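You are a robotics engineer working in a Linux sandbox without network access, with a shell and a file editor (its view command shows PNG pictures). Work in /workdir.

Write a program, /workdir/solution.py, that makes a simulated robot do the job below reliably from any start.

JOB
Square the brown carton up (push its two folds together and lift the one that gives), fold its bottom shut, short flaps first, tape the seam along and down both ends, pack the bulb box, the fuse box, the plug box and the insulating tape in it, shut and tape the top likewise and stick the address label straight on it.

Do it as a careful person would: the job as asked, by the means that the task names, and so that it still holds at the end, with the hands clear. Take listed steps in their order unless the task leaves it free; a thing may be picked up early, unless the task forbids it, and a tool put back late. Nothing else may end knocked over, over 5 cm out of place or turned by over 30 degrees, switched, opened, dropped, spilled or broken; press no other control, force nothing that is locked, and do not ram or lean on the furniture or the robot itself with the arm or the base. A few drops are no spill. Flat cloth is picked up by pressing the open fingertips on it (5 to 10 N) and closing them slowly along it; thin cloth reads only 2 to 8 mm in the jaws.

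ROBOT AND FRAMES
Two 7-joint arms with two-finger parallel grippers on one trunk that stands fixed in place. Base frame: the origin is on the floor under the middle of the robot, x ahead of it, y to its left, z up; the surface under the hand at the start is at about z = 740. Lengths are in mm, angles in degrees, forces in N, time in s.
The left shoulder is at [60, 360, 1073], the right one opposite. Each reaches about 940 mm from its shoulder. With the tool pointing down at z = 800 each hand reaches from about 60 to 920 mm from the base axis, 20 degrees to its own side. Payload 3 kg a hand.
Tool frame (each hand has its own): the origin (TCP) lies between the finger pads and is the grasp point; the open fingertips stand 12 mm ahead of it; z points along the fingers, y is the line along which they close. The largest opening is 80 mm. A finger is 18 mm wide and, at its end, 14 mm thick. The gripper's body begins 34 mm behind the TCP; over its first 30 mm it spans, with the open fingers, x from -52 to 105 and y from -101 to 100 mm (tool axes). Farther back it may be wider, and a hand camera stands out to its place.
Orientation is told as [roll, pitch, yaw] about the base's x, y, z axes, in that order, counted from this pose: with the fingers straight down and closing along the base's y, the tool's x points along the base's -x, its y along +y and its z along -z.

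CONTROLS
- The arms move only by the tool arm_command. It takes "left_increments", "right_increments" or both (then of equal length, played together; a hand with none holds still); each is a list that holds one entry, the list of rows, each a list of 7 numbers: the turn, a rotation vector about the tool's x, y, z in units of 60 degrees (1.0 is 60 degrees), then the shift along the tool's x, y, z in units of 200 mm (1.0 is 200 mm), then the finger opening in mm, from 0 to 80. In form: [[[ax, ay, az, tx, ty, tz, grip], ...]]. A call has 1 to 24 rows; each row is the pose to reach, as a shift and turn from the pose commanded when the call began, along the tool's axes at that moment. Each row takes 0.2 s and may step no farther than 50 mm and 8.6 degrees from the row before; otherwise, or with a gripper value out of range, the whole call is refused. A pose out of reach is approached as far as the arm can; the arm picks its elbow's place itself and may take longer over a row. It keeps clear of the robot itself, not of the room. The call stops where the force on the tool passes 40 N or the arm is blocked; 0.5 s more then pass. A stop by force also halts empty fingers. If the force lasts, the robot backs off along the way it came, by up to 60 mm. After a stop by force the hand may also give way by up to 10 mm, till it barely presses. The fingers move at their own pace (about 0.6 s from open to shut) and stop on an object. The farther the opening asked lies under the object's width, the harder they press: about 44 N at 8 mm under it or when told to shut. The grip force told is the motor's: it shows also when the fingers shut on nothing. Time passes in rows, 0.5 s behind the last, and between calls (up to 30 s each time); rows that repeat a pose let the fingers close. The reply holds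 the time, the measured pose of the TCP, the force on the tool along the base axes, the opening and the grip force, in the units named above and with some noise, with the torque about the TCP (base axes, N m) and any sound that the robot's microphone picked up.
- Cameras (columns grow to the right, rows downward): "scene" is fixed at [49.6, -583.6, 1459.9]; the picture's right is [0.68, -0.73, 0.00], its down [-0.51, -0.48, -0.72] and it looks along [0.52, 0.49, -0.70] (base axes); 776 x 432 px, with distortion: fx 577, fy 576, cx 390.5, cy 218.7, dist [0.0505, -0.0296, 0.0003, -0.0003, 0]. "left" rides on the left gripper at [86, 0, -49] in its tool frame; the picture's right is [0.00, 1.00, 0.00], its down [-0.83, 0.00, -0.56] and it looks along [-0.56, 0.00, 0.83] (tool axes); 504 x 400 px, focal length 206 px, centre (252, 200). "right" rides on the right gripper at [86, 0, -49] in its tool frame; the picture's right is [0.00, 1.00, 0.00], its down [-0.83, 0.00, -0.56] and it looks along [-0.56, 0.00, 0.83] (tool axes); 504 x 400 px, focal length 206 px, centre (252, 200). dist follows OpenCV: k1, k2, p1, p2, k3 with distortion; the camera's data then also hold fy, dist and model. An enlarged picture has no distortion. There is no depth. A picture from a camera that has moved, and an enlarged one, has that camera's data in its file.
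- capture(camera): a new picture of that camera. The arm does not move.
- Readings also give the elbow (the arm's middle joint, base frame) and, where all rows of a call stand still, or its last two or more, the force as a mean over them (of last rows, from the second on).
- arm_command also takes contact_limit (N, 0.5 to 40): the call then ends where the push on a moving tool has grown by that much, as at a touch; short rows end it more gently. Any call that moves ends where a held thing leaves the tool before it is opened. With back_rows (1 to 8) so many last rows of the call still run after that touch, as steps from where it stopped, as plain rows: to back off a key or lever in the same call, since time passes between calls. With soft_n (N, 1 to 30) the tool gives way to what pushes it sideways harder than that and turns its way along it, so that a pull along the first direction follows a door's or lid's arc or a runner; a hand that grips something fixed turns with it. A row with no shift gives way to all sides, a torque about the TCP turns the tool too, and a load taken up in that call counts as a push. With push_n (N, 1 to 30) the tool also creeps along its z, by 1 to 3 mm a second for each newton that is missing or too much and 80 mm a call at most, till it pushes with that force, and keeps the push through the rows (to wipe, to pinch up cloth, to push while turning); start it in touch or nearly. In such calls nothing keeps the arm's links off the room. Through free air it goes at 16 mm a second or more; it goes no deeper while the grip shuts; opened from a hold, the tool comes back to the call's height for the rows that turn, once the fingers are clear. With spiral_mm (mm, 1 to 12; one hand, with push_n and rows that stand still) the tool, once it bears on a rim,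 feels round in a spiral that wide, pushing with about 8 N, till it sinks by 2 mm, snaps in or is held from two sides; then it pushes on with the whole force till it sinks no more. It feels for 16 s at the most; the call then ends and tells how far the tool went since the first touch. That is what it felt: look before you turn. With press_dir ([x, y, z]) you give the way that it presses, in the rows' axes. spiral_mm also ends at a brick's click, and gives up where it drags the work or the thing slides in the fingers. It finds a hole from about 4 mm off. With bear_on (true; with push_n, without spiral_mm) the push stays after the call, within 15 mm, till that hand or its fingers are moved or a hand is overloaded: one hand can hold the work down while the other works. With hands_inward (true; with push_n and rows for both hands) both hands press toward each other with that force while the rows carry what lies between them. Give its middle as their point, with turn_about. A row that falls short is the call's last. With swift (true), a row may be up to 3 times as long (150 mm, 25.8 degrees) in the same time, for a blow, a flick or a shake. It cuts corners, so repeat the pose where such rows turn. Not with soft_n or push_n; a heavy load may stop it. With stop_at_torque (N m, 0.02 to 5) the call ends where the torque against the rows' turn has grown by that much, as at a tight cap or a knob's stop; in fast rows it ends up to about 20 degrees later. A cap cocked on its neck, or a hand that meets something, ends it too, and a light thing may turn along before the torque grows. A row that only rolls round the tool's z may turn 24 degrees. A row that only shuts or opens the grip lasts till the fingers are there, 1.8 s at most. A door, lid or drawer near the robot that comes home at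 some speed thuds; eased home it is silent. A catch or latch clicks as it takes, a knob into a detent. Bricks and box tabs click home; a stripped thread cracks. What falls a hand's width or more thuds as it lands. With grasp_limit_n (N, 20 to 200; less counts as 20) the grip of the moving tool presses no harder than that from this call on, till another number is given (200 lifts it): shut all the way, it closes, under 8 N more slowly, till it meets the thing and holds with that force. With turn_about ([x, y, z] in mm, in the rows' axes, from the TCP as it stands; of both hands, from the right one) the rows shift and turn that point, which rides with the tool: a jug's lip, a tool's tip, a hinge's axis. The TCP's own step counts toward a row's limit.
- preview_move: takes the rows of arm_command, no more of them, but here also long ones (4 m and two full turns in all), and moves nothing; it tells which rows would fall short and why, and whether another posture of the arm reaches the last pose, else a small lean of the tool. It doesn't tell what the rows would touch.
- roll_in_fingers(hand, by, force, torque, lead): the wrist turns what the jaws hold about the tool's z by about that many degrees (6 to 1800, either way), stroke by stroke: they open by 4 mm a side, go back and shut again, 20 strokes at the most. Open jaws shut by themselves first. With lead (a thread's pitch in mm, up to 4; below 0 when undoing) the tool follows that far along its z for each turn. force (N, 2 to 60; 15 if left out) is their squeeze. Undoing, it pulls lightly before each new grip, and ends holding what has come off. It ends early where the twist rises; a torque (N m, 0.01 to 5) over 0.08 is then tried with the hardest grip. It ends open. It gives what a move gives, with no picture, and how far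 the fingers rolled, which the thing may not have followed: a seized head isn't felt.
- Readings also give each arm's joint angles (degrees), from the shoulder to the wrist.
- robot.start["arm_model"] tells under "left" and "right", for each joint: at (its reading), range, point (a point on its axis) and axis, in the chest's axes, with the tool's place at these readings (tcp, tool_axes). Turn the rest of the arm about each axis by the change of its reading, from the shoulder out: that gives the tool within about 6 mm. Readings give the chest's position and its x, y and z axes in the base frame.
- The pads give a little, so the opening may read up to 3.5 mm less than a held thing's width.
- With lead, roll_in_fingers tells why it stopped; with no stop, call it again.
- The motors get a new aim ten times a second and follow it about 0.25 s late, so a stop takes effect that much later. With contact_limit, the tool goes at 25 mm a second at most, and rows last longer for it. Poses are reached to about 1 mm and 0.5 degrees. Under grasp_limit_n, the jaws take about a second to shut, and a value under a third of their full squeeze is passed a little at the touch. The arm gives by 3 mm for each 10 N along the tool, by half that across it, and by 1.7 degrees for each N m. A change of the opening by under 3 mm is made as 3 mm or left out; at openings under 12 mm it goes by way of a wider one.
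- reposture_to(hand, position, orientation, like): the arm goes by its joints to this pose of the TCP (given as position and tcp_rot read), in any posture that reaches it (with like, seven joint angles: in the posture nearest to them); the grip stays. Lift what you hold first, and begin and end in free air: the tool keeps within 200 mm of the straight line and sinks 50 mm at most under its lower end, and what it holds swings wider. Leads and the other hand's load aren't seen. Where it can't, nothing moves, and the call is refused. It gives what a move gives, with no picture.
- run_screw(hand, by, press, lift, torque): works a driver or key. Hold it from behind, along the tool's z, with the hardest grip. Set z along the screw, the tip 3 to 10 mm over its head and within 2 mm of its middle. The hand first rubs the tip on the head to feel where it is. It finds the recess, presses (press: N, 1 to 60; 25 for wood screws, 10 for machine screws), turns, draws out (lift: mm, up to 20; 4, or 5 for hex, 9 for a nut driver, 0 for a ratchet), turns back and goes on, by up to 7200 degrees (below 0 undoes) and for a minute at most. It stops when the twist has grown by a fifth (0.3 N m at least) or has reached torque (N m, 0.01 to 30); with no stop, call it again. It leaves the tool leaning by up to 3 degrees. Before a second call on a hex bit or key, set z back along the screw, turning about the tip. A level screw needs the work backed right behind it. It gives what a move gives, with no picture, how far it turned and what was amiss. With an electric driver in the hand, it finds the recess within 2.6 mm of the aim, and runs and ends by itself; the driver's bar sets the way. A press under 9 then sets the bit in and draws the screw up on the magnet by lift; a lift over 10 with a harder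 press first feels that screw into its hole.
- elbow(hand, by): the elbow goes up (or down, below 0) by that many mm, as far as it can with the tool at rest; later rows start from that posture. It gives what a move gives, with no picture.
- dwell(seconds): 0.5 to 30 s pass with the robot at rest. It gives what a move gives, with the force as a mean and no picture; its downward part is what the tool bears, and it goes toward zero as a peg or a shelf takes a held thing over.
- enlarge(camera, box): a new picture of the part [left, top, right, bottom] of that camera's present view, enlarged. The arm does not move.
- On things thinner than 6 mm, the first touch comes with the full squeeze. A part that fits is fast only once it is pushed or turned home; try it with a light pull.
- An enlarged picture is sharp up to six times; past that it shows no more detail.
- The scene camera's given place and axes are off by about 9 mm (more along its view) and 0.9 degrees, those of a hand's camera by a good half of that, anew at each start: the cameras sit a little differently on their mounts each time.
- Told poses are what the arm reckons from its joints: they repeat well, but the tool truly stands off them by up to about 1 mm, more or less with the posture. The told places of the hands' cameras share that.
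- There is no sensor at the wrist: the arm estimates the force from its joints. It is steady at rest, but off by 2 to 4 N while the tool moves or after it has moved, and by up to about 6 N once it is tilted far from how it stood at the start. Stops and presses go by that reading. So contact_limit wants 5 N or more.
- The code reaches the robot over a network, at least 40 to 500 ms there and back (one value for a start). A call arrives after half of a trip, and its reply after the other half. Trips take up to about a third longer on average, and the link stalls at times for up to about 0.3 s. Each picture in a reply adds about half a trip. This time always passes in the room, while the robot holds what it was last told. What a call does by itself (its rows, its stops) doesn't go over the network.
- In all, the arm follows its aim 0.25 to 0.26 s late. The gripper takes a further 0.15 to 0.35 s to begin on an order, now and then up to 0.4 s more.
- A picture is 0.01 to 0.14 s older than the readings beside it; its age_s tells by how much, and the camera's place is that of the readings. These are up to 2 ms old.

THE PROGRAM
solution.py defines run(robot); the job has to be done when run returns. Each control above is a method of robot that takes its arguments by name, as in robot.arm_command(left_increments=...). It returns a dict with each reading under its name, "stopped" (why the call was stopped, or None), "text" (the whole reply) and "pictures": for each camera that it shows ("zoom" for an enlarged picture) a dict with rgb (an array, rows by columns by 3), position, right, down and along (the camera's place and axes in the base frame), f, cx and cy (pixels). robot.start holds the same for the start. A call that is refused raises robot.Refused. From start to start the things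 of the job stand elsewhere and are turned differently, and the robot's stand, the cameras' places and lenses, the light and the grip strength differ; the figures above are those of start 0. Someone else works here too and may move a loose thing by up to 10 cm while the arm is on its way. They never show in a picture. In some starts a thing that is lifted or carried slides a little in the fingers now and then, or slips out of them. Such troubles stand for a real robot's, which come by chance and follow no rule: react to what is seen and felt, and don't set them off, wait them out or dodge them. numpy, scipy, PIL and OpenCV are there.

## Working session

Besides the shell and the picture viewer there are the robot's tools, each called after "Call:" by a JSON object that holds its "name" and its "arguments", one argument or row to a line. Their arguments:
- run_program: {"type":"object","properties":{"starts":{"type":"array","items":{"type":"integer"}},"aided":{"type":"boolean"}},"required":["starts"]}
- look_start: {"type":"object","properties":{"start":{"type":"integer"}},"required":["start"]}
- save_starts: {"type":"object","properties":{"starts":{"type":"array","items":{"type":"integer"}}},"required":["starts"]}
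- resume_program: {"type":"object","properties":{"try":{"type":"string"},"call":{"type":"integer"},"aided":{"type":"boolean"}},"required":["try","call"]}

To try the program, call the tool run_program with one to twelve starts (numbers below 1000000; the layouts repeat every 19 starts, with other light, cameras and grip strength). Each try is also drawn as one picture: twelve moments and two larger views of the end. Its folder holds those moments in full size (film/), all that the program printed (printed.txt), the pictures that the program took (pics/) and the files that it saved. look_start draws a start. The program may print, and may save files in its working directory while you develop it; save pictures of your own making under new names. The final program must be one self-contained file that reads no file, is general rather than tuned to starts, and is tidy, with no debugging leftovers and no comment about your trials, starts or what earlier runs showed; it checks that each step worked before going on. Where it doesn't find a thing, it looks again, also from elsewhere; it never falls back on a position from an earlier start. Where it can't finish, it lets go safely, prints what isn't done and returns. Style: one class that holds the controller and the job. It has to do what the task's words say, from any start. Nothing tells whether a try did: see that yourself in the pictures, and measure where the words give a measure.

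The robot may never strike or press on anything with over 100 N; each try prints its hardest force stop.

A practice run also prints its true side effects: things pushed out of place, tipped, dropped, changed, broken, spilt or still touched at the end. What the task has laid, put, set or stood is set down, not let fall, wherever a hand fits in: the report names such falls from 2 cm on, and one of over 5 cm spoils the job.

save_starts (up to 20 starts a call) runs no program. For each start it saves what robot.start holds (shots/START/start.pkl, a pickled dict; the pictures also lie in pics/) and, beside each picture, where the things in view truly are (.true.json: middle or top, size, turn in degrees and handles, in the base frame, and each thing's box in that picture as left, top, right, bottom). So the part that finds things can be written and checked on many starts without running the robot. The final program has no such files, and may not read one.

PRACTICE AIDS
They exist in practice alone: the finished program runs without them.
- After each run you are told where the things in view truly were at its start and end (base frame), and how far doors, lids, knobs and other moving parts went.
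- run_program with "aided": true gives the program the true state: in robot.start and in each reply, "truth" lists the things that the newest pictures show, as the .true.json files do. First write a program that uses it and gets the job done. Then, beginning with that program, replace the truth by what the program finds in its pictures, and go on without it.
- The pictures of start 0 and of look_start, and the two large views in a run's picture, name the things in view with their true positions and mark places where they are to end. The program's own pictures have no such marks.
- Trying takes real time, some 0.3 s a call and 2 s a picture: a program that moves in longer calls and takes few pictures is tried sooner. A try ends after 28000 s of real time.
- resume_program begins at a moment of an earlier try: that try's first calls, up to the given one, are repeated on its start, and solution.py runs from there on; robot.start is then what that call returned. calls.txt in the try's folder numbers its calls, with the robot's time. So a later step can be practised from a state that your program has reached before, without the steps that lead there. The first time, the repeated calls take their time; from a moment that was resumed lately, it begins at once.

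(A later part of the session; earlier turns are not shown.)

Call:
{"name": "run_program", "arguments": {
  "starts": [165,168,170,164],
  "aided": true
}}

```text
start 165: the program ran to its end; ended at 285 s after 138 calls; force stops 0; side effects: none; picture: runs/133_start165/film.png
truly, at the start (base frame, mm): brown carton middle [621.0, -154.0, 742.0], turned -91.0 degrees; bulb box middle [577.0, 95.0, 760.0], turned 3.0 degrees; brown carton inside top [576.0, -153.0, 818.0], turned -91.0 degrees; fuse box middle [505.0, 190.0, 752.0], turned -87.0 degrees; plug box middle [641.0, 180.0, 760.0], turned -59.0 degrees; insulating tape middle [575.0, 21.0, 749.0], turned -105.0 degrees; address label middle [738.0, 99.0, 815.0], turned -82.0 degrees; brown carton back bottom flap middle [529.0, -302.0, 751.0], turned to 0.0 degrees (shut 90.0, open 0.0); brown carton right bottom flap middle [533.0, -337.0, 744.0], turned to -0.0 degrees (shut 90.0, open 0.0); brown carton front bottom flap middle [532.0, -152.0, 742.0], turned to 0.0 degrees (shut 90.0, open 0.0); brown carton left bottom flap middle [537.0, -117.0, 748.0], turned to 0.0 degrees (shut 90.0, open 0.0); brown carton back wall middle [618.0, -304.0, 751.0], turned to 178.0 degrees (shut 90.0, open 0.0); brown carton right wall middle [618.0, -339.0, 744.0], turned to 2.0 degrees (shut 90.0, open 0.0); brown carton left wall middle [622.0, -119.0, 748.0], turned to 2.0 degrees (shut 90.0, open 0.0); brown carton back top flap middle [707.0, -305.0, 751.0], turned to 0.0 degrees (shut 90.0, open 0.0); label feeder middle [764.0, 102.0, 777.0], turned -82.0 degrees
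truly, at the end (base frame, mm): brown carton middle [446.0, -149.0, 866.0], turned -90.0 degrees; bulb box middle [577.0, 95.0, 760.0], turned 3.0 degrees; brown carton inside top [523.0, -149.0, 911.0], turned -90.0 degrees; fuse box middle [505.0, 190.0, 752.0], turned -87.0 degrees; plug box middle [641.0, 180.0, 760.0], turned -59.0 degrees; insulating tape middle [575.0, 21.0, 749.0], turned -105.0 degrees; address label middle [738.0, 99.0, 815.0], turned -82.0 degrees; brown carton left bottom flap middle [523.0, -42.0, 951.0], turned to 0.3 degrees (shut 90.0, open 0.0); brown carton right bottom flap middle [523.0, -265.0, 951.0], turned to -0.2 degrees (shut 90.0, open 0.0); brown carton front bottom flap middle [446.0, -149.0, 955.0], turned to -0.0 degrees (shut 90.0, open 0.0); brown carton back bottom flap middle [599.0, -158.0, 955.0], turned to 0.6 degrees (shut 90.0, open 0.0); brown carton left wall middle [523.0, -42.0, 866.0], turned to 86.4 degrees (shut 90.0, open 0.0); brown carton right wall middle [523.0, -265.0, 866.0], turned to 86.4 degrees (shut 90.0, open 0.0); brown carton back wall middle [599.0, -158.0, 866.0], turned to 93.6 degrees (shut 90.0, open 0.0); brown carton left top flap middle [523.0, -42.0, 782.0], turned to 0.0 degrees (shut 90.0, open 0.0); brown carton right top flap middle [523.0, -265.0, 782.0], turned to -0.0 degrees (shut 90.0, open 0.0)
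truly, parts that move: brown carton back bottom flap turns from 90 (shut) to 0 (open) degrees: 0 at the start, 0 to 0.6 on the way, 0.6 at the end; brown carton right bottom flap turns from 90 (shut) to 0 (open) degrees: -0 at the start, -0.2 to -0 on the way, -0.2 at the end; brown carton front bottom flap turns from 90 (shut) to 0 (open) degrees: 0 at the start, 0 to 0 on the way, -0 at the end; brown carton left bottom flap turns from 90 (shut) to 0 (open) degrees: 0 at the start, 0 to 0.3 on the way, 0.3 at the end; brown carton back wall turns from 90 (shut) to 0 (open) degrees: 178 at the start, 45.9 to 178 on the way, 93.6 at the end; brown carton right wall turns from 90 (shut) to 0 (open) degrees: 2 at the start, 2 to 134.1 on the way, 86.4 at the end; brown carton left wall turns from 90 (shut) to 0 (open) degrees: 2 at the start, 2 to 134.1 on the way, 86.4 at the end; brown carton back top flap turns from 90 (shut) to 0 (open) degrees: 0 at the start, -0.3 to 0.1 on the way, -0.3 at the end

start 168: the program ran to its end; ended at 228 s after 120 calls; force stops 0; side effects: none; picture: runs/133_start168/film.png
truly, at the start (base frame, mm): brown carton middle [476.0, -148.0, 742.0], turned -96.0 degrees; bulb box middle [393.0, 10.0, 760.0], turned -4.0 degrees; brown carton inside top [431.0, -143.0, 818.0], turned -96.0 degrees; fuse box middle [368.0, 87.0, 752.0], turned -72.0 degrees; plug box middle [477.0, 128.0, 760.0], turned 150.0 degrees; insulating tape middle [503.0, 10.0, 749.0], turned 90.0 degrees; address label middle [608.0, 75.0, 815.0], turned -90.0 degrees; brown carton back top flap middle [548.0, -307.0, 751.0], turned to 0.0 degrees (shut 90.0, open 0.0); brown carton front top flap middle [564.0, -158.0,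 742.0], turned to 0.0 degrees (shut 90.0, open 0.0); brown carton left top flap middle [564.0, -122.0, 748.0], turned to 0.0 degrees (shut 90.0, open 0.0); brown carton back wall middle [459.0, -297.0, 751.0], turned to 178.0 degrees (shut 90.0, open 0.0); brown carton right top flap middle [540.0, -341.0, 744.0], turned to -0.0 degrees (shut 90.0, open 0.0); brown carton left wall middle [480.0, -113.0, 748.0], turned to 2.0 degrees (shut 90.0, open 0.0); brown carton right wall middle [455.0, -332.0, 744.0], turned to 2.0 degrees (shut 90.0, open 0.0); box file middle [863.0, 65.0, 890.0], turned -88.0 degrees; brown carton back bottom flap middle [371.0, -287.0, 751.0], turned to 0.0 degrees (shut 90.0, open 0.0)
truly, at the end (base frame, mm): brown carton middle [343.0, -187.0, 866.0], turned -80.0 degrees; bulb box middle [393.0, 10.0, 760.0], turned -4.0 degrees; brown carton inside top [419.0, -174.0, 911.0], turned -80.0 degrees; fuse box middle [368.0, 87.0, 752.0], turned -72.0 degrees; plug box middle [477.0, 128.0, 760.0], turned 150.0 degrees; insulating tape middle [503.0, 10.0, 749.0], turned 90.0 degrees; address label middle [608.0, 75.0, 815.0], turned -90.0 degrees; brown carton left bottom flap middle [401.0, -69.0, 951.0], turned to 0.0 degrees (shut 90.0, open 0.0); brown carton right bottom flap middle [439.0, -289.0, 951.0], turned to -0.0 degrees (shut 90.0, open 0.0); brown carton front bottom flap middle [343.0, -187.0, 955.0], turned to 0.0 degrees (shut 90.0, open 0.0); brown carton back bottom flap middle [496.0, -171.0, 955.0], turned to 0.0 degrees (shut 90.0, open 0.0); brown carton left wall middle [401.0, -69.0, 866.0], turned to 85.9 degrees (shut 90.0, open 0.0); brown carton right wall middle [439.0, -289.0, 866.0], turned to 85.9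 degrees (shut 90.0, open 0.0); brown carton back wall middle [496.0, -171.0, 866.0], turned to 94.1 degrees (shut 90.0, open 0.0); brown carton left top flap middle [400.0, -69.0, 782.0], turned to 0.0 degrees (shut 90.0, open 0.0); brown carton right top flap middle [439.0, -289.0, 782.0], turned to -0.0 degrees (shut 90.0, open 0.0)
truly, parts that move: brown carton back top flap turns from 90 (shut) to 0 (open) degrees: 0 at the start, -0.1 to 0.2 on the way, -0.1 at the end; brown carton front top flap turns from 90 (shut) to 0 (open) degrees: 0 at the start, 0 to 1.2 on the way, 1.2 at the end; brown carton left top flap turns from 90 (shut) to 0 (open) degrees: 0 at the start, 0 to 0 on the way, 0 at the end; brown carton back wall turns from 90 (shut) to 0 (open) degrees: 178 at the start, 46.5 to 178 on the way, 94.1 at the end; brown carton right top flap turns from 90 (shut) to 0 (open) degrees: -0 at the start, -0 to -0 on the way, -0 at the end; brown carton left wall turns from 90 (shut) to 0 (open) degrees: 2 at the start, 2 to 133.5 on the way, 85.9 at the end; brown carton right wall turns from 90 (shut) to 0 (open) degrees: 2 at the start, 2 to 133.5 on the way, 85.9 at the end; brown carton back bottom flap turns from 90 (shut) to 0 (open) degrees: 0 at the start, 0 to 0 on the way, 0 at the end

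start 170: the program ran to its end; ended at 229 s after 116 calls; force stops 0; side effects: none; picture: runs/133_start170/film.png
truly, at the start (base frame, mm): brown carton middle [406.0, -115.0, 742.0], turned -95.0 degrees; bulb box middle [368.0, 110.0, 760.0], turned 101.0 degrees; brown carton inside top [362.0, -111.0, 818.0], turned -95.0 degrees; fuse box middle [310.0, 211.0, 752.0], turned -88.0 degrees; plug box middle [416.0, 237.0, 760.0], turned -5.0 degrees; insulating tape middle [454.0, 72.0, 749.0], turned 72.0 degrees; address label middle [573.0, 119.0, 815.0], turned -84.0 degrees; brown carton back top flap middle [483.0, -271.0, 751.0], turned to 0.0 degrees (shut 90.0, open 0.0); brown carton right top flap middle [476.0, -306.0, 744.0], turned to -0.0 degrees (shut 90.0, open 0.0); brown carton front top flap middle [495.0, -122.0, 742.0], turned to 0.0 degrees (shut 90.0, open 0.0); brown carton left top flap middle [494.0, -86.0, 748.0], turned to 0.0 degrees (shut 90.0, open 0.0); brown carton back wall middle [394.0, -264.0, 751.0], turned to 178.0 degrees (shut 90.0, open 0.0); label feeder middle [599.0, 121.0, 777.0], turned -84.0 degrees; brown carton right wall middle [391.0, -299.0, 744.0], turned to 2.0 degrees (shut 90.0, open 0.0); brown carton left wall middle [409.0, -80.0, 748.0], turned to 2.0 degrees (shut 90.0, open 0.0); carton leaflet middle [800.0, -195.0, 873.0], turned -85.0 degrees
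truly, at the end (base frame, mm): brown carton middle [324.0, -163.0, 866.0], turned -80.0 degrees; bulb box middle [368.0, 110.0, 760.0], turned 101.0 degrees; brown carton inside top [399.0, -150.0, 911.0], turned -80.0 degrees; fuse box middle [310.0, 211.0, 752.0], turned -88.0 degrees; plug box middle [416.0, 237.0, 760.0], turned -5.0 degrees; insulating tape middle [454.0, 72.0, 749.0], turned 72.0 degrees; address label middle [573.0, 119.0, 815.0], turned -84.0 degrees; brown carton left bottom flap middle [381.0, -43.0, 951.0], turned to 0.0 degrees (shut 90.0, open 0.0); brown carton right bottom flap middle [419.0, -264.0, 951.0], turned to -0.0 degrees (shut 90.0, open 0.0); brown carton front bottom flap middle [324.0, -163.0, 955.0], turned to 0.0 degrees (shut 90.0, open 0.0); brown carton back bottom flap middle [476.0, -144.0, 955.0], turned to 0.1 degrees (shut 90.0, open 0.0); brown carton left wall middle [381.0, -43.0, 866.0], turned to 87.2 degrees (shut 90.0, open 0.0); brown carton right wall middle [419.0, -264.0, 866.0], turned to 87.2 degrees (shut 90.0, open 0.0); brown carton back wall middle [476.0, -144.0, 866.0], turned to 92.8 degrees (shut 90.0, open 0.0); brown carton left top flap middle [381.0, -43.0, 782.0], turned to 0.0 degrees (shut 90.0, open 0.0); brown carton right top flap middle [419.0, -264.0, 782.0], turned to -0.0 degrees (shut 90.0, open 0.0)
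truly, parts that move: brown carton back top flap turns from 90 (shut) to 0 (open) degrees: 0 at the start, 0 to 0.1 on the way, 0.1 at the end; brown carton right top flap turns from 90 (shut) to 0 (open) degrees: -0 at the start, -0 to -0 on the way, -0 at the end; brown carton front top flap turns from 90 (shut) to 0 (open) degrees: 0 at the start, 0 to 0.7 on the way, 0.7 at the end; brown carton left top flap turns from 90 (shut) to 0 (open) degrees: 0 at the start, 0 to 0 on the way, 0 at the end; brown carton back wall turns from 90 (shut) to 0 (open) degrees: 178 at the start, 46.2 to 178 on the way, 92.8 at the end; brown carton right wall turns from 90 (shut) to 0 (open) degrees: 2 at the start, 2 to 133.8 on the way, 87.2 at the end; brown carton left wall turns from 90 (shut) to 0 (open) degrees: 2 at the start, 2 to 133.8 on the way, 87.2 at the end; brown carton back bottom flap turns from 90 (shut) to 0 (open) degrees: 0 at the start, 0 to 0.1 on the way, 0.1 at the end

start 164: the program ran to its end; ended at 229 s after 121 calls; force stops 0; side effects: none; picture: runs/133_start164/film.png
truly, at the start (base frame, mm): brown carton middle [424.0, -189.0, 742.0], turned -104.0 degrees; bulb box middle [297.0, 30.0, 760.0], turned -114.0 degrees; brown carton inside top [381.0, -178.0, 818.0], turned -104.0 degrees; fuse box middle [392.0, 141.0, 752.0], turned 32.0 degrees; plug box middle [387.0, 53.0, 760.0], turned 161.0 degrees; insulating tape middle [622.0, -60.0, 749.0], turned -52.0 degrees; address label middle [575.0, 74.0, 815.0], turned -79.0 degrees; brown carton back top flap middle [475.0, -355.0, 751.0], turned to 0.0 degrees (shut 90.0, open 0.0); label feeder middle [601.0, 79.0, 777.0], turned -79.0 degrees;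 brown carton back wall middle [389.0, -334.0, 751.0], turned to 178.0 degrees (shut 90.0, open 0.0); brown carton front top flap middle [511.0, -210.0, 742.0], turned to 0.0 degrees (shut 90.0, open 0.0); red tape gun middle [515.0, -551.0, 769.0], turned 25.0 degrees; brown carton left top flap middle [515.0, -175.0, 748.0], turned to 0.0 degrees (shut 90.0, open 0.0); box file middle [813.0, 65.0, 890.0], turned -88.0 degrees; brown carton left wall middle [433.0, -154.0, 748.0], turned to 2.0 degrees (shut 90.0, open 0.0); brown carton back bottom flap middle [302.0, -313.0, 751.0], turned to 0.0 degrees (shut 90.0, open 0.0)
truly, at the end (base frame, mm): brown carton middle [313.0, -270.0, 866.0], turned -70.0 degrees; bulb box middle [297.0, 30.0, 760.0], turned -114.0 degrees; brown carton inside top [385.0, -244.0, 911.0], turned -70.0 degrees; fuse box middle [392.0, 141.0, 752.0], turned 32.0 degrees; plug box middle [387.0, 53.0, 760.0], turned 161.0 degrees; insulating tape middle [622.0, -60.0, 749.0], turned -52.0 degrees; address label middle [575.0, 74.0, 815.0], turned -79.0 degrees; brown carton left bottom flap middle [348.0, -141.0, 951.0], turned to 0.0 degrees (shut 90.0, open 0.0); brown carton front bottom flap middle [313.0, -270.0, 955.0], turned to 0.0 degrees (shut 90.0, open 0.0); brown carton right bottom flap middle [425.0, -352.0, 951.0], turned to -0.0 degrees (shut 90.0, open 0.0); brown carton back bottom flap middle [460.0, -223.0, 955.0], turned to 0.1 degrees (shut 90.0, open 0.0); brown carton left wall middle [348.0, -141.0, 866.0], turned to 87.5 degrees (shut 90.0, open 0.0); brown carton right wall middle [425.0, -352.0, 866.0], turned to 87.5 degrees (shut 90.0, open 0.0); brown carton back wall middle [460.0, -223.0, 866.0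], turned to 92.5 degrees (shut 90.0, open 0.0); brown carton left top flap middle [348.0, -141.0, 782.0], turned to 0.0 degrees (shut 90.0, open 0.0); brown carton front top flap middle [314.0, -270.0, 778.0], turned to 1.5 degrees (shut 90.0, open 0.0)
truly, parts that move: brown carton back top flap turns from 90 (shut) to 0 (open) degrees: 0 at the start, 0 to 0.1 on the way, 0 at the end; brown carton back wall turns from 90 (shut) to 0 (open) degrees: 178 at the start, 46.3 to 178 on the way, 92.5 at the end; brown carton front top flap turns from 90 (shut) to 0 (open) degrees: 0 at the start, 0 to 1.5 on the way, 1.5 at the end; brown carton left top flap turns from 90 (shut) to 0 (open) degrees: 0 at the start, 0 to 0 on the way, 0 at the end; brown carton left wall turns from 90 (shut) to 0 (open) degrees: 2 at the start, 2 to 133.7 on the way, 87.5 at the end; brown carton back bottom flap turns from 90 (shut) to 0 (open) degrees: 0 at the start, 0 to 0.1 on the way, 0.1 at the end; brown carton front bottom flap turns from 90 (shut) to 0 (open) degrees: 0 at the start, 0 to 0.1 on the way, 0 at the end; brown carton left bottom flap turns from 90 (shut) to 0 (open) degrees: 0 at the start, 0 to 0 on the way, 0 at the end
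```

```bash
cd /workdir && for r in 133_start165 124_start165 133_start168 124_start168; do echo == $r; if [ -f runs/$r/log.txt ]; then awk '/^# PHASE 1 /{p=1} /^# PHASE 2 /{p=0} p' runs/$r/log.txt | grep -v 'capture\|enlarge\|reposture' | sed -E 's/ T\[[^]]*\]//g; s/ q\[[^]]*\]//g' | tail -22 | cut -c1-200; fi; done
```

```text
== 133_start165
# carton lying [540.2 -233.7 -101.2] moved [3.2 -5.2 -1.2] err [0 0 0] skew 88.0 [0 0 0 0] ly0.94 ly0.15 W2/178/2 F0/-/0/0 z742.0 tilt0
# station [540.2 -233.7 -11.2]
96 repostu t179   |l [536 -88 988] [-2 3 -82] F[-1 0 0] w79.7 g0
97 repostu t181   |l [579 -39 892] [0 0 -101] F[-2 2 1] w79.7 g0
98 repostu t183   |r [502 -429 894] [0 0 79] F[0 1 0] w79.5 g0
99 arm_com t185   |l [578 -39 812] [0 0 -101] F[-1 0 1] w39.7 g0 |r [501 -429 814] [0 0 79] F[0 -1 0] w39.5 g0
100 arm_com t187 {'contact_limit': 15}  |l [578 -39 769] [0 0 -101] F[0 0 1] w39.7 g0 |r [502 -429 770] [0 0 79] F[0 0 2] w39.5 g0
101 arm_com t189   |l [578 -39 752] [0 0 -101] F[-1 0 0] w39.7 g0 |r [502 -428 754] [0 0 79] F[0 0 2] w39.5 g0
102 arm_com t191   |l [579 -43 752] [0 0 -101] F[1 13 3] w39.7 g0 |r [503 -422 754] [0 0 79] F[-3 -13 1] w39.5 g0
103 arm_com t196   |l [578 -42 778] [0 -2 -101] F[2 8 -2] w39.7 g0 |r [503 -420 781] [0 0 79] F[-3 -6 0] w39.5 g0
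104 arm_com t202   |l [552 -175 866] [0 -28 -101] F[1 3 0] w39.8 g0 |r [497 -453 879] [0 0 79] F[0 -2 -2] w39.6 g1
105 arm_com t204   |l [540 -234 902] [0 -47 -101] F[0 2 1] w39.8 g0 |r [504 -418 896] [0 -7 79] F[-1 -2 0] w39.5 g0
106 dwell t225 {'seconds': 20}  |l [540 -233 902] [0 -47 -101] F[0 2 1] w39.8 g0 |r [504 -418 896] [0 -7 79] F[-2 -2 0] w39.5 g0
107 arm_com t229   |l [548 -193 818] [0 -38 -101] F[1 1 0] w39.7 g0 |r [494 -472 889] [0 0 79] F[-1 1 0] w39.5 g0
108 arm_com t231   |l [550 -183 785] [0 -38 -101] F[0 2 0] w39.7 g0 |r [498 -450 895] [0 0 79] F[-2 -2 -1] w39.5 g0
109 arm_com t233   |l [553 -167 788] [0 -38 -101] F[0 0 0] w39.7 g0 |r [494 -467 899] [0 0 79] F[-2 1 0] w39.5 g0
110 arm_com t235   |l [559 -138 955] [0 -38 -101] F[0 1 1] w39.7 g0 |r [489 -495 1066] [0 0 79] F[-1 -1 -1] w39.5 g0
111 repostu t237   |l [506 -174 1008] [-11 -17 -84] F[0 2 1] w39.7 g0
112 repostu t239   |l [459 -176 1108] [0 -1 -62] F[-1 -1 -1] w39.7 g0
113 repostu t240   |r [450 -423 1109] [0 -1 58] F[0 -1 0] w39.5 g0
114 arm_com t242   |l [459 -177 1108] [0 -1 -62] F[-1 1 0] w79.7 g0 |r [451 -424 1108] [0 -1 58] F[0 0 0] w79.5 g0
# carton lying [522.8 -315.4 -101 ] moved [-3.8 -13.1 0.2] err [-0.7 0.1 0 ] skew 3.7 [-10 2 2 1] ly0.88 ly0.58 ly0.36 ly0.36 W86/94/86 F-/-0/0/0 z742.0 tilt0
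== 124_start165
== 133_start168
# station [504.7 -231.2 19.5]
78 repostu t127   |l [438 -44 893] [0 0 -70] F[1 0 0] w79.9 g0
79 repostu t128   |r [523 -372 1004] [2 5 84] F[-2 -1 -1] w79.5 g0
80 repostu t130   |r [572 -419 894] [0 0 110] F[-1 -1 0] w79.5 g0
81 arm_com t132   |l [438 -44 813] [0 0 -70] F[1 0 0] w40.0 g0 |r [571 -418 814] [0 0 110] F[-2 0 -1] w39.6 g0
82 arm_com t135 {'contact_limit': 15}  |l [439 -44 768] [0 0 -70] F[1 0 -1] w40.0 g0 |r [571 -418 769] [0 0 110] F[-1 -1 -1] w39.6 g0
83 arm_com t136   |l [438 -44 752] [0 0 -70] F[0 0 1] w40.0 g0 |r [572 -419 753] [0 0 110] F[-2 -1 0] w39.6 g0
84 arm_com t138   |l [441 -50 752] [0 0 -70] F[-5 13 4] w40.0 g0 |r [569 -414 754] [0 0 109] F[2 -14 -1] w39.6 g0
85 arm_com t143   |l [440 -49 777] [0 -2 -70] F[-2 7 -1] w40.0 g0 |r [569 -411 782] [0 0 109] F[2 -8 0] w39.6 g0
86 arm_com t148   |l [484 -175 866] [0 -28 -70] F[1 5 -1] w40.0 g0 |r [580 -442 879] [0 0 110] F[-1 -3 -1] w40.0 g1
87 arm_com t151   |l [505 -231 902] [0 -47 -70] F[0 4 -2] w40.0 g0 |r [568 -408 897] [0 -7 110] F[0 -1 -1] w39.6 g0
88 dwell t171 {'seconds': 20}  |l [504 -231 902] [0 -47 -70] F[1 3 -2] w40.0 g0 |r [568 -408 897] [0 -7 110] F[0 -1 -1] w39.6 g0
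89 arm_com t175   |l [490 -191 818] [0 -38 -70] F[0 0 -1] w40.0 g0 |r [586 -460 889] [0 0 109] F[-1 -1 -1] w39.6 g0
90 arm_com t177   |l [487 -183 785] [0 -38 -71] F[0 1 -1] w40.0 g0 |r [578 -439 896] [0 0 110] F[0 -1 0] w39.6 g0
91 arm_com t179   |l [482 -167 788] [0 -38 -71] F[2 1 0] w40.0 g0 |r [584 -456 899] [0 0 109] F[-1 -1 0] w39.6 g0
92 arm_com t181   |l [472 -138 954] [0 -38 -71] F[2 2 0] w40.0 g0 |r [594 -483 1066] [0 0 109] F[0 -1 -2] w39.6 g0
93 repostu t183   |l [500 -163 997] [1 -18 -66] F[0 -1 -1] w40.0 g0
94 repostu t184   |l [461 -171 1109] [0 -1 -62] F[2 -1 0] w40.0 g0
95 repostu t186   |r [524 -449 1098] [0 1 83] F[-1 -2 0] w39.6 g0
96 repostu t187   |r [452 -418 1108] [0 -1 58] F[0 0 -1] w39.6 g0
97 arm_com t188   |l [461 -171 1108] [0 -1 -62] F[1 0 -1] w79.9 g0 |r [452 -418 1108] [0 -1 58] F[0 -1 -1] w79.5 g0
# carton lying [530.1 -304.2 -70.6] moved [2.1 -7 -0.1] err [0 0 0] skew 4.9 [-1 11 -0 2] ly0.87 ly0.73 ly0.32 ly0.28 W85/95/85 F-/-0/0/0 z742.0 tilt0
== 124_start168
```

```bash
cd /workdir && grep -n "def taping" -A95 src/d_job.py | cut -c1-160
```

```text
456:    def taping(self, level=ROLLER_RADIUS, near=-ROLLER_OUT, pry=12):
457-        """The stroke, part by part.  The roller goes up the far end, along the seam at a level, down the near
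458-        end and away till the tape parts.  The left hand holds the flaps down ahead of it, then behind it."""
459-        gun, holder, far = self.rolling, self.holding_down, ROLLER_OUT
460-        return {
461-            'to far end': [{'left': [holder(-50, 100, 126)], 'right': [gun(140, 110, -6)]},
462-                           {'left': [holder(-50, 40, 126)]}, {'left': [holder(-50, -4, 126)], 'step': 8, 'hold': 2},
463-                           {'right': [gun(140, 40, -6)], 'step': 15},
464-                           {'right': [gun(136, -44, -6)], 'step': 5, 'options': {'contact_limit': 16}}],
465-            'up': [{'right': [gun(far, -44, -6, pry), gun(far, -8, -6, pry)]}],
466-            'to top': [{'right': [gun(far, -8, -6), gun(far + 5, -8, -6)], 'step': 4, 'turn': 3},
467-                       {'right': [gun(far + 5, 26, -8), gun(96, 26, -11)], 'step': 8, 'hold': 1}],
468-            'tacking': [{'right': [gun(96, level, -11), gun(50, level, -11)], 'step': 5, 'hold': 2}],
469-            'along': [{'left': [holder(-50, 20, 126)], 'step': 6}, {'left': [shifted(holder(0, 60, 100), 150 * LEFT)]},
470-                      {'right': [gun(-104, level, -11)], 'step': 7, 'hold': 2},
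471-                      {'right': [gun(-104, level + 12, -11), gun(-125, 26, -35)], 'step': 8},
472-                      {'left': [holder(60, 50, 80)]}, {'left': [holder(60, -4, 80)], 'step': 6, 'hold': 2},
473-                      {'right': [gun(-far - 12, 22, -72), gun(-far - 12, -7, -72)], 'step': 10, 'turn': 4, 'hold': 2}],
474-            'down': [{'right': [gun(near, -7, -72, -pry), gun(near, -42, -72, -pry)]}],
475-            'away': [{'right': [gun(near - 24, -40, -72, -pry), gun(near - 48, -35, -60), gun(-210, -35, -30),
476-                                gun(-250, -35, 0)], 'step': 10, 'turn': 4, 'hold': 1},
477-                     {'right': [gun(-250, 100, 0)], 'step': 25}, {'left': [holder(60, 130, 80)], 'step': 15}]}
478-
479-    def whole_stroke(self):
480-        return sum(self.taping().values(), [])
481-
482-    def over_gun(self, place, height, opening, back=0):
483-        return self.wielding((place * (1, 1, 0) + (TABLE + 29 + height) * UP - back * heading(place[2]),
484-                              yawed(place[2]) @ FINGERS_DOWN, opening))
485-
486-    def gun_taking(self, place=None):
487-        return [{'right': [self.over_gun(self.places['tape gun'] if place is None else place, height, 60, back)
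488-                           for height, back in ((150, 14), (0, 14), (0, 0), (220, 0))]}]
489-
490-    def take_gun(self):
491-        """Takes the gun by its handle, right behind the roll.  One that has fallen is first laid right."""
492-        def over(*rows):
493-            return [self.over_gun(self.places['tape gun'], *row) for row in rows]
494-
495-        for _ in range(6):
496-            if self.lies['tape gun'] or self.cost_of(self.gun_taking(), ['tape gun']) >= NO_GO:
497-                self.right_gun()
498-                continue
499-            self.stage(self.gun_taking(), ['tape gun'])
500-            if not self.find_near('right', 'tape gun', 10):
501-                continue
502-            self.play([{'right': over((150, 44, 14), (40, 44, 14))}])
503-            if self.lower('right', *over((0, 44, 14)), 12):
504-                self.play([{'right': over((0, 30, 14)), 'hold': 2}, {'right': over((0, 30)), 'step': 3, 'hold': 2}])
505-                self.grip('right', 0, grasp_limit_n=200)
506-                width = self.opening('right')
507-                self.play([{'right': over((20, 0)), 'step': 5, 'hold': 2}])
508-                if abs(width - HANDLE) < 2.5 and abs(self.opening('right') - width) < 0.45:
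509-                    if self.gun_home is None:
510-                        self.gun_home = self.places['tape gun']
511-                    self.pick_up('right', 'tape gun', self.return_gun)
512-                    self.hold_gun(GUN_SEAT)
513-                    return self.play([{'right': over((220, 0)), 'step': 20}])
514-            self.retrace()
515-            self.find_again('tape gun')
516-        raise RuntimeError('cannot take the tape gun')
517-
518-    def right_gun(self):
519-        """Brings a fallen gun a step nearer to lying on its plate at its place."""
520-        if self.gun_home is None:
521-            self.gun_home = self.places['tape gun']
522-        cost, taking, finish = min(self.topplings() if self.lies['tape gun'] % 180 else self.swings(),
523-                                   key=lambda way: way[0])
524-        if cost >= NO_GO:
525-            return self.make_room()
526-        self.stage(at_place(taking, self.places['tape gun']), ['tape gun'])
527-        if self.find_near('right', 'tape gun', 10):
528-            *approach, down, up = at_place(taking, self.places['tape gun'])
529-            self.play(approach)
530-            if self.lower('right', *down['right'], 12):
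531-                self.grip('right', 0, grasp_limit_n=20)
532-            if self.holds('right') and self.opening('right') < HANDLE + 13:
533-                self.pick_up('right', 'tape gun', finish)
534-                self.play([up])
535-                finish()
536-            else:
537-                self.retrace()
538-            self.find_again('tape gun')
539-            self.see_carton()
540-
541-    def make_room(self):
542-        """Moves the carton away from the gun and from the gun's place."""
543-        def nearness(places):
544-            return sum(np.maximum(280 - np.linalg.norm(places[:, :2] - spot, axis=1), 0) ** 2 / 1500 for spot in spots)
545-
546-        spots = [(place + along * heading(place[2]))[:2] for place in (self.places['tape gun'], self.gun_home)
547-                 for along in (-80, 150)]
548-        before = self.places['carton']
549-        self.carry_for([nearness], False, outline=self.rectangle(114, 79))
550-        if np.linalg.norm(self.places['carton'] - before) < 10:
551-            raise RuntimeError('the tape gun lies out of reach')
```

```bash
cd /workdir && sed -n 300,455p src/d_job.py
```

```text
    def best_carrying(self, frame, across):
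        """The cost, the legs and the end of the easiest carry to a station; no legs if the carton stands there."""
        x, y, yaw = start = self.places['carton']
        turn = wrap(frame[2] + 90 * across - yaw, 180)
        if np.linalg.norm(frame - (x, y, frame[2] + 2 * turn)) < 10:
            return 0, None, start
        plans = [(NO_GO, [], start)]
        for change in (turn, turn - 180 * np.sign(turn)):
            end = vec(*frame[:2], yaw + change)
            cost = 3 + 0.02 * abs(change) + self.way_cost(self.rectangle(114, 79), start, end)
            if abs(change) < 135 and cost < NO_GO:
                plans += [(cost + self.cost_of(legs), legs, end) for legs in self.carries(end)]
        return min(plans, key=lambda plan: plan[0])

    def carry_for(self, works, across, depth=85, extra=lambda place: 0, outline=None, **choice):
        """Sets the carton where the works can be done, with its length along the way ahead or across it."""
        frame = self.station(self.circle(140) if outline is None else outline, depth, works,
                             lambda place: self.best_carrying(place, across)[0] + extra(place), **choice)
        for _ in range(4):
            _, legs, end = self.best_carrying(frame, across)
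            if not legs:
                return
            self.work(legs, place=end)

    # ------------------------------------------------------------------ flaps

    @staticmethod
    def flap_pose(hand, stance, long, angle, radius, lean, gap=0, hook=False):
        """The inner fingertip on the flap at the hand's side: on its outside, or hooked behind it."""
        k = SIDE[hand]
        hinge = vec(0, k * ((HALF_WIDTH if long else HALF_LENGTH) + CARD / 2),
                    MIDDLE_LEVEL[stance] + (LONG_WALL if long else SHORT_WALL))
        tip, outside = vec(0, -k * sin(angle), cos(angle)), vec(0, k * cos(angle), sin(angle))
        edge = 52 if angle + lean < 90 and not hook else 40
        return touching(hinge + radius * tip + outside * (CARD / 2 + gap) * (-1 if hook else 1),
                        leaning(hand, lean), vec(0, -k * edge, 12), 80)

    def short_folding(self, stance):
        """Both short flaps, pressed well past level and held there, so that they spring back to level."""
        def tips(hand, *row):
            return self.flap_pose(hand, stance, False, *row)

        return [both(tips, [(0, 140, 30, 25), (0, 50, 30, 18)], step=25),
                both(tips, [(angle, 50, 30 - angle / 6) for angle in range(0, 91, 10)], step=8,
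                     options={'contact_limit': 20}),
                both(tips, [(angle, 48 - (angle - 90) * 0.15, 15) for angle in range(100, 151, 10)], step=12, wait=15),
                both(tips, [(angle, 45, 15) for angle in range(140, 64, -15)], step=12),
                both(tips, [(50, 50, 20), (10, 150, 30)], step=25)]

    def long_folding(self, stance):
        def tips(hand, *row):
            return self.flap_pose(hand, stance, True, *row)

        return [both(tips, [(0, 150, 42, 25), (0, 52, 42, 18)]),
                both(tips, [(angle, 52 - angle / 9, 42) for angle in range(0, 91, 10)], step=8, wait=12),
                both(tips, [(75, 45, 42), (60, 48, 42), (45, 50, 42, 5), (20, 150, 42, 20)], step=15)]

    def spreading(self, most=90):
        """Bend the long flaps outward."""
        def hooks(hand, angle, radius, gap=0):
            return self.flap_pose(hand, 'upright', True, -angle, radius, 22 - min(angle, most) / 8, gap, True)

        return [both(hooks, [(0, 150, 12), (0, 56, 12)], step=25),
                both(hooks, [(angle, 56) for angle in np.linspace(10, most, 9)], step=8, wait=12),
                both(hooks, [(most * 2 / 3, 56), (most / 3, 56, 5), (most / 6, 150)], step=15)]

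    def raising(self):
        """Bring the long flaps back up.  They stay leaning out a little, or the short ones would jam on them."""
        def tips(hand, *row):
            return self.flap_pose(hand, 'upright', True, *row)

        return [both(tips, [(-35, 170, 35, 20), (-50, 100, 35, 20), (-50, 62, 35, 14)], step=20),
                both(tips, [(angle, 60, 35) for angle in (-40, -30, -20, -10, 0, 8)], step=8, hold=10),
                both(tips, [(-15, 60, 35, 5), (-18, 150, 35, 10)], step=15)]

    def doable(self, legs, across):
        """Lays legs out on the carton, after carrying it elsewhere if the arms can't run them where it stands."""
        frame = self.frame_of(across)
        if abs(frame[2]) > 55 or self.rate(legs, [frame], 150)[0][0] >= NO_GO:
            self.carry_for([legs], across)
        return at_place(legs, self.frame_of(across))

    def spread_flaps(self):
        """Makes room for the hand."""
        self.work(self.doable(self.spreading(), False), flaps=SPREAD)
        return self.flaps[::2].max() < -40

    def raise_flaps(self):
        self.see_carton()
        legs = self.raising() if self.flaps[::2].max() < 0 else self.spreading(22)
        self.work(self.doable(legs, False), flaps=(-6, 0, -6, 0))
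        return self.flaps[::2].max() < 0 and self.flaps[::2].min() > -22

    def fold_short(self):
        if self.stance == 'upright' and self.flaps[::2].max() > 2:
            self.raise_flaps()
        self.work(self.doable(self.short_folding(self.stance), True), flaps=(self.flaps[0], 90, self.flaps[2], 90))
        return self.flaps[1::2].min() > 82

    def stroke_costs(self, places, tries=24):
        self.hold_gun(GUN_SEAT)
        costs = self.rate(self.whole_stroke(), places, tries)[0]
        self.loads['right'] = NO_LOAD
        return costs

    def access(self, place, flaps, legs, name):
        """What legs on another thing cost while the carton stands at a place."""
        here = self.things['carton']
        self.things['carton'] = placed([bounds(carton_shape(self.stance, 0, flaps))], place)
        cost = self.cost_of(legs, [name])
        self.things['carton'] = here
        return cost

    def carry_to_tape(self, *works):
        def crowding(place):
            cost = self.access(place, SPRUNG, self.gun_taking(), 'tape gun')
            return cost + (min(self.label_access(place), 20) if self.stance == 'upright' else 0)

        later = self.tipping(ORIGIN, ORIGIN, 0)[:2] if self.stance == 'inverted' else self.laying_costs
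        self.carry_for([self.stroke_costs, *works, later], False, 112, crowding, turns=(10, 20, 30, 40, 50))

    def fold_long(self):
        """Folds the long flaps at the place where the seam will be taped.  They spring half open again."""
        if self.flaps[::2].max() < 15:
            self.carry_to_tape(self.long_folding(self.stance))
        self.work(at_place(self.long_folding(self.stance), self.frame_of(False)), flaps=SPRUNG)
        self.strokes = self.strokes_seen = 0
        return self.flaps[::2].min() > 35

    # ------------------------------------------------------------------ taping

    def top(self):
        return MIDDLE_LEVEL[self.stance] + LONG_WALL + CARD / 2

    def wielding(self, pose):
        """The hand's pose that gives the held gun a pose."""
        return touching(pose[0], pose[1] @ about(LEFT, -self.seat[2]), vec(self.seat[0], 0, self.seat[1]), pose[2])

    def hold_gun(self, seat):
        self.seat = seat
        self.loads['right'] = np.column_stack([GUN_SPHERES[:, :3] @ about(LEFT, -seat[2]) + (seat[0], 0, seat[1]),
                                               GUN_SPHERES[:, 3]])

    def rolling(self, x, z, tilt, pry=0):
        """The pose that has the roller so far beyond and above the middle of the carton's top.  With pry the
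        hand turns on against the grip, which then presses the roller to a wall like a spring."""
        along, aside = vec(-sin(tilt), 0, -cos(tilt)), vec(cos(tilt), 0, -sin(tilt))
        position, axes, opening = self.wielding(
            touching(vec(x, 0, self.top() + z), axes_from(np.cross(-along, aside), aside), ROLLER, 0))
        return position, axes @ yawed(pry), opening

    def holding_down(self, x, z, azimuth):
        """One fingertip on each long flap, with the hand leaning toward an azimuth."""
        axes = yawed(azimuth) @ about(LEFT, 28) @ yawed(180) @ FINGERS_DOWN
        return touching(vec(x, 0, self.top() + z), axes, vec(9, 0, 12), 80)
```

```bash
cd /workdir && sed -n 600,790p src/d_job.py; cat x80.py; cat x84.py
```

```text
                legs.append(self.swinging(flip, *rows, (85, back, 60, pitch, 0)))
                room = self.room_by_gun([(206 - back, 0, height) for height in (60, 140)])
                yield (cost + self.cost_of(at_place(legs, self.places['tape gun']), ['tape gun']) + 0.01 * back
                       + 0.05 * (abs(pitch) - above) + 0.2 * abs(lean) + 0.4 * max(0, 110 - room),
                       legs, functools.partial(finish, *bed))

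    def gun_layings(self, flip):
        """Ways to lay the hanging gun down, at or near its place, where it can be taken again: cost, legs and place."""
        shifts = np.array(list(itertools.product((0, -40, 40, 80), (0, -40, 40, 80), range(-180, 180, 30))), float)
        places = self.gun_home + shifts
        places += 55 * (heading(self.gun_home[2]) - np.array([heading(yaw) for yaw in places[:, 2]]))
        room = self.room_on_way(self.rectangle(150, 60) + (55, 15, 0), places, places, 1, 'tape gun')
        ahead = places[:, 0] + np.minimum(0, 200 * cos(places[:, 2])) - self.desk
        costs = (np.abs(shifts) @ (0.05, 0.05, 0.04) + penalty(np.minimum(room, ahead), 30, 5) * shifts.any(1)
                 + self.rate(self.gun_taking(ORIGIN), places, but=['tape gun'])[0])
        for least in (0, -20)[:1 + (flip == 0)]:
            rows = [(90, 30, 60, 0, 0), (90, 20, 45, 30, 0), (90, 0, 12, 30, 0)]
            rows += [(slope, 40 * sin(2 * slope), 0, np.clip(slope - 35 + least, least, 30), 0)
                     for slope in range(80, 9, -10)]
            legs = [self.swinging(flip, *rows, (6, 0, 0, least, 0))]
            total = costs + self.rate(legs, places, but=['tape gun'])[0] - 0.2 * least
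            yield total.min(), legs, places[total.argmin()]

    def see_gun(self):
        """Measures with the left camera how the hanging gun lies in the jaws.  False if it isn't seen."""
        position, axes = self.pose('right')

        def build(seat):
            return moved(held_gun_shape(seat), position, axes), None

        ahead = np.degrees(np.arctan2(axes[1, 1], axes[0, 1]))
        self.face(position - 40 * UP, (300, 360), ahead + vec(-30, -15, 0), (0, 15, 30), ['left'],
                  right=[self.aim['right']])
        views = [self.look('left', build(self.seat)[0], 40)]
        fits = [self.fit(views, build, self.seat + (slid, 0, turned), (12, 5, 8), (), (14, 9, 5, 3))
                for slid in (0, -15) for turned in (0, -10, 10)]
        seat, seen, good = max(fits, key=lambda fit: fit[2].sum())
        if good.sum() < 0.4 * (seen.sum() + 10):
            return False
        self.hold_gun(seat)
        return True

    def return_gun(self):
        def over(*rows):
            return [self.over_gun(self.gun_home, *row) for row in rows]

        way = [{'right': over((220, 0), (0, 0))}]
        self.stage(way, () if self.cost_of(way, ()) < NO_GO else list(self.things))
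        self.play([{'right': over((45, 0))}])
        self.lower('right', *over((0, 0)), 12, 4)
        self.grip('right', 34)
        leaving = [{'right': [shifted(self.aim['right'], -8 * heading(self.gun_home[2]), 44)], 'step': 4},
                   {'right': over((150, 44, 14)), 'step': 20}]
        self.put_down('right', 'tape gun', self.gun_home)
        self.play(leaving)
        self.trail = []
        self.find_near('right', 'tape gun', 10)
        x, y, yaw = self.places['tape gun'] - self.gun_home
        if not self.lies['tape gun'] and np.hypot(x, y) < 20 and abs(wrap(yaw)) < 12:
            self.gun_home = None

    def press_tail(self, pose_of, heights, rise=0):
        """Rolls tape onto an end wall.  At each height the hand pries on till the tape is heard to unroll.  Each
        degree that the jaws do not give way to lifts the roller by a rise.  Gives the last pry."""
        pry, shut = 0, self.opening('right')

        def firm():
            return max(0, pry - 2.9 * (self.opening('right') - shut))

        for height in heights:
            rips = self.rips
            for pry in np.arange(pry, 21, 1.5):
                self.play([{'right': [pose_of(height - rise * firm(), pry)], 'step': 4, 'hold': 2}])
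                if self.rips > rips or firm() > 6.5:
                    break
        return pry

    def stroke(self):
        """Draws one length of tape.  The roller feels for the carton's top and for its near end."""
        frame = self.frame_of(False)

        def gun(*row):
            return pose_at(self.rolling(*row), frame)

        def go(part, **felt):
            self.play(at_place(self.taping(**felt)[part], frame))

        self.stage(at_place(self.whole_stroke(), frame))
        self.see_gun()
        self.stage(at_place(self.whole_stroke(), frame))
        go('to far end')
        self.press_tail(lambda z, pry: gun(ROLLER_OUT, z, -6, pry), (-44, -27, -8))
        go('to top')
        rips, levels = self.rips, np.arange(21, 2, -1.5)
        level = levels[self.feel('right', [gun(96, z, -11) for z in levels], lambda force, _: force[2] > 8.5)]
        go('tacking', level=level)
        if self.rips == rips:
            raise RuntimeError('the tape does not stick')
        go('along', level=level)
        rips, walls = self.rips, np.arange(-9, 16, 1.5) - ROLLER_OUT
        near = walls[self.feel('right', [gun(x, -7, -72) for x in walls], lambda force, parted: (
            self.rips > rips or parted > 0.5 or force @ heading(frame[2]) < -8))]
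        pry = self.press_tail(lambda z, pry: gun(near, z, -72, -pry), (-7, -25, -44)[self.rips > rips:], 2.5)
        go('away', near=near, pry=pry)

    def tape_seen(self, end):
        """Whether tape covers one half of the seam, and on how many of three spots down that end it lies.
        Glare can hide it, so what isn't seen is looked for from another side too."""
        frame = self.frame_of(False) + (0, 0, 90 - 90 * end)
        origin, axes = vec(frame[0], frame[1], self.top()), yawed(frame[2])
        wall = HALF_LENGTH + CARD
        corner = origin + axes @ vec(wall, 0, -10)
        spots = [(x, 0) for x in range(15, 101, 17)] + [(wall, z) for z in (-13, -30, -48)]

        def band(view, x, z):
            """Whether the colour changes at one edge of the band at least."""
            points = np.array([[(x, y + dy, z + dz) for dy in range(-3, 4) for dz in (-2, 0, 2)]
                               for y in (-34, -14, 14, 34)])
            colours = np.median(self.sample(view['chroma'], self.project(view, origin + points @ axes.T), np.nan), 1)
            return (np.linalg.norm(colours[[1, 2]] - colours[[0, 3]], axis=1) > 0.17).any()

        seen, azimuths = np.zeros(len(spots), bool), frame[2] + 180 + np.arange(-60, 61, 20)
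        for _ in range(2):
            hand = self.face(corner, (230, 280), azimuths, (45, 55))
            view = self.look(hand, [solid(corner, ORIGIN)], 110)
            seen |= [band(view, *spot) for spot in spots]
            if seen[:6].sum() > 3 and seen[6:].all():
                break
            along = view['axes'][:, 2]
            azimuths = azimuths[np.abs(wrap(azimuths - np.degrees(np.arctan2(along[1], along[0])))) > 30]
        return seen[:6].sum() > 3, seen[6:].sum()

    def taped(self):
        """Whether tape lies along the seam and down both ends.  After a second stroke, shorter tails will do."""
        self.see_carton({'flaps': SHUT})
        seams, tails = zip(*map(self.tape_seen, (1, -1)))
        if not any(seams):
            self.see_carton({'flaps': SPRUNG})
        return all(seams) and min(tails) >= (3 if self.strokes < 2 else 2)

    def tape(self):
        """Draws a length of tape, unless one has been drawn that is yet to be looked at."""
        if self.strokes == self.strokes_seen:
            self.fetch_gun()
            if self.stroke_costs([self.frame_of(False)], 150)[0] >= NO_GO:
                self.carry_to_tape()
            self.take_gun()
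            self.stroke()
            self.strokes += 1
            self.return_gun()
        done = self.taped()
        self.strokes_seen = self.strokes
        return done

    def fetch_gun(self):
        """Takes the gun back to its place if it has been left elsewhere."""
        if self.gun_home is not None:
            self.take_gun()
            self.return_gun()
        return self.gun_home is None

    # ------------------------------------------------------------------ packing

    def packing_costs(self, places):
        """How well the goods can be brought to a carton at each of the places."""
        def putting(hand, k):
            axes = yawed(-90 * k) @ FINGERS_DOWN @ about(LEFT, 18)
            return self.rate([{hand: [(vec(0, 10 * k, z), axes, 60) for z in (990, 800)]}], places)[0]

        puts = {hand: np.minimum(putting(hand, -1), putting(hand, 1)) for hand in HANDS}
        costs = 0
        for name in GOODS.keys() - self.packed:
            x, y, _ = self.places[name]
            spots = [(x, y, yaw) for yaw in range(0, 360, 45)]
            picks = {hand: np.sort(self.rate([{hand: [(UP * z, FINGERS_DOWN, 60) for z in (980, 790)]}], spots,
                                             but=list(self.things))[0])[2] for hand in HANDS}
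            costs += np.minimum(np.min([picks[hand] + puts[hand] for hand in HANDS], 0), 30) / 2
            costs += penalty(np.linalg.norm(places[:, :2] - (x, y), axis=1), 260, 120) / 2
        return costs

    def inside_costs(self, points):
        """How tight the open carton is for sets of points that come down into it.  The long flaps give."""
        frame = self.frame_of(False)
        _, aside, above = np.abs((points - vec(*frame[:2], 0)) @ yawed(frame[2])).T
        beyond, above = aside - HALF_WIDTH, above - self.top()
        least, most = (np.maximum(-beyond, above * sin(angle) - beyond * cos(angle)).min(0) for angle in (50, 78))
        return penalty(most, 10, 2) + 0.25 * np.maximum(3 - least, 0)

    @staticmethod
    def holding(size, point, yaw, holds, opening):
        """Poses of the hand on a thing that stands on a point.  A hold is a pitch, and a spot on the thing."""

class Exp(Dev):
    def setup(s):
        s.aim = {h: (*s.pose(h), 80) for h in HANDS}; s.trail = []
        for g in GOODS: s.things.pop(g, None)
        s.packed = set(GOODS); s.stance, s.skew, s.flaps = 'upright', -2, vec(*SPRUNG)
        s.note('label', (738, 99, 8)); s.note('carton', (581.1, -65.8, 30.2))
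    def run(s):
        s.setup(); legs = at_place(s.long_folding('upright'), s.frame_of(False))
        for h in HANDS:
            s.log(h, 'at', s.pose(h)[0], 'meant', legs[1][h][-1][0], 'turn', angle_between(s.pose(h)[1], legs[1][h][-1][1]), s.now[h + '_force'], s.angles(h))
        s.peek('hold', 'scene'); s.peek('hold', 'left'); s.peek('hold', 'right')
        s.play(legs[2:]); s.see_carton()
        s.peek('free', 'scene')
        legs = at_place(s.long_folding('upright'), s.frame_of(False))
        s.perform(legs[:2]); s.peek('hold', 'scene'); s.play(legs[2:]); s.see_carton()

class Exp(Dev):
    def setup(s):
        s.aim = {h: (*s.pose(h), 80) for h in HANDS}; s.trail = []
        for g in GOODS: s.things.pop(g, None)
        s.packed = set(GOODS); s.stance, s.skew, s.flaps = 'upright', -2, vec(*SPRUNG)
        s.note('label', (738, 99, 8)); s.note('carton', (581.1, -65.8, 30.2))
    def run(s):
        s.setup(); frame = s.frame_of(False)
        def tips(hand, *row): return s.flap_pose(hand, 'upright', True, *row)
        for row in [(75, 45, 42), (60, 48, 42), (45, 50, 42, 5), (40, 62, 42, 7), (35, 75, 42, 9), (30, 100, 42, 12), (20, 150, 42, 20)]:
            s.play(at_place([both(tips, [row], step=15)], frame)); s.peek(str(row), 'scene'); s.L.capture(camera='left')
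        s.L.dwell(seconds=10); s.peek('later', 'scene')
        s.see_carton(); s.peek('looked', 'scene')
```

```bash
cd /workdir && grep -n "def measure_carton" -A105 src/c2_find.py; grep -n "SPRUNG\b.*=\|^SHUT\|^SPREAD" src/a_head.py; sed -n '/def steps/,$p' src/d_job.py
```

```text
256:    def measure_carton(self, views, reach, turn, stance, place, skew, flaps):
257-        """Fits the carton's place, its skew and its upper flaps to the views.  Gives how well, and these."""
258-        def build(values):
259-            return placed(carton_shape(stance, values[3], values[4:]), values[:3]), None
260-
261-        flat = skew > 80
262-        spread = (15, 15, 8, 0.01 if flat else 4, *[0.01 if flat or np.allclose(flaps, SHUT, 0, 1) else 10] * 4)
263-        hits = self.search(views, carton_shape(stance, skew, flaps), place, reach, turn, 12)
264-        fits = [self.fit(views, build, [*found, skew, *flaps], spread, self.obstacles('carton'), (14, 9, 5, 3))
265-                for _, found in [(0, place)] + hits]
266-        return max(((good.sum() / (seen.sum() + 20), dict(stance=stance, place=v[:3], skew=v[3], flaps=v[4:]))
267-                    for v, seen, good in fits), key=lambda fit: fit[0], default=(0, None))
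268-
39:OPEN, SPREAD, SPRUNG, SHUT = (0, 0, 0, 0), (-52, 0, -52, 0), (51, 90, 51, 90), (90, 90, 90, 90)
    def steps(self):
        def shutting(end):
            return [(f'folding the short {end} flaps', self.fold_short),
                    (f'folding the long {end} flaps', self.fold_long), (f'taping the {end}', self.tape)]

        return [('finding the things', self.survey), ('squaring the carton', self.square_up),
                ('standing it up', self.stand_up), *shutting('bottom'), ('putting the tape gun back', self.fetch_gun),
                ('tipping it on end', self.tip_on_end), ('tipping it upright', self.tip_upright),
                ('spreading the flaps', self.spread_flaps),
                *[(f'packing the {name}', functools.partial(self.pack, name)) for name in GOODS],
                ('raising the flaps', self.raise_flaps), *shutting('top'), ('sticking the label on', self.label),
                ('putting the tape gun back', self.fetch_gun), ('clearing the hands', self.clear)]

    def clear(self):
        self.stage([])
        return True

    def run(self):
        steps = self.steps()
        for number, (_, step) in enumerate(steps):
            if not any(self.attempt(step) for _ in range(4)):
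                print('Not done: ' + ', '.join(name for name, _ in steps[number:-1]) + '.')
                self.attempt(self.clear)
                return


def run(robot):
    Packer(robot).run()
```

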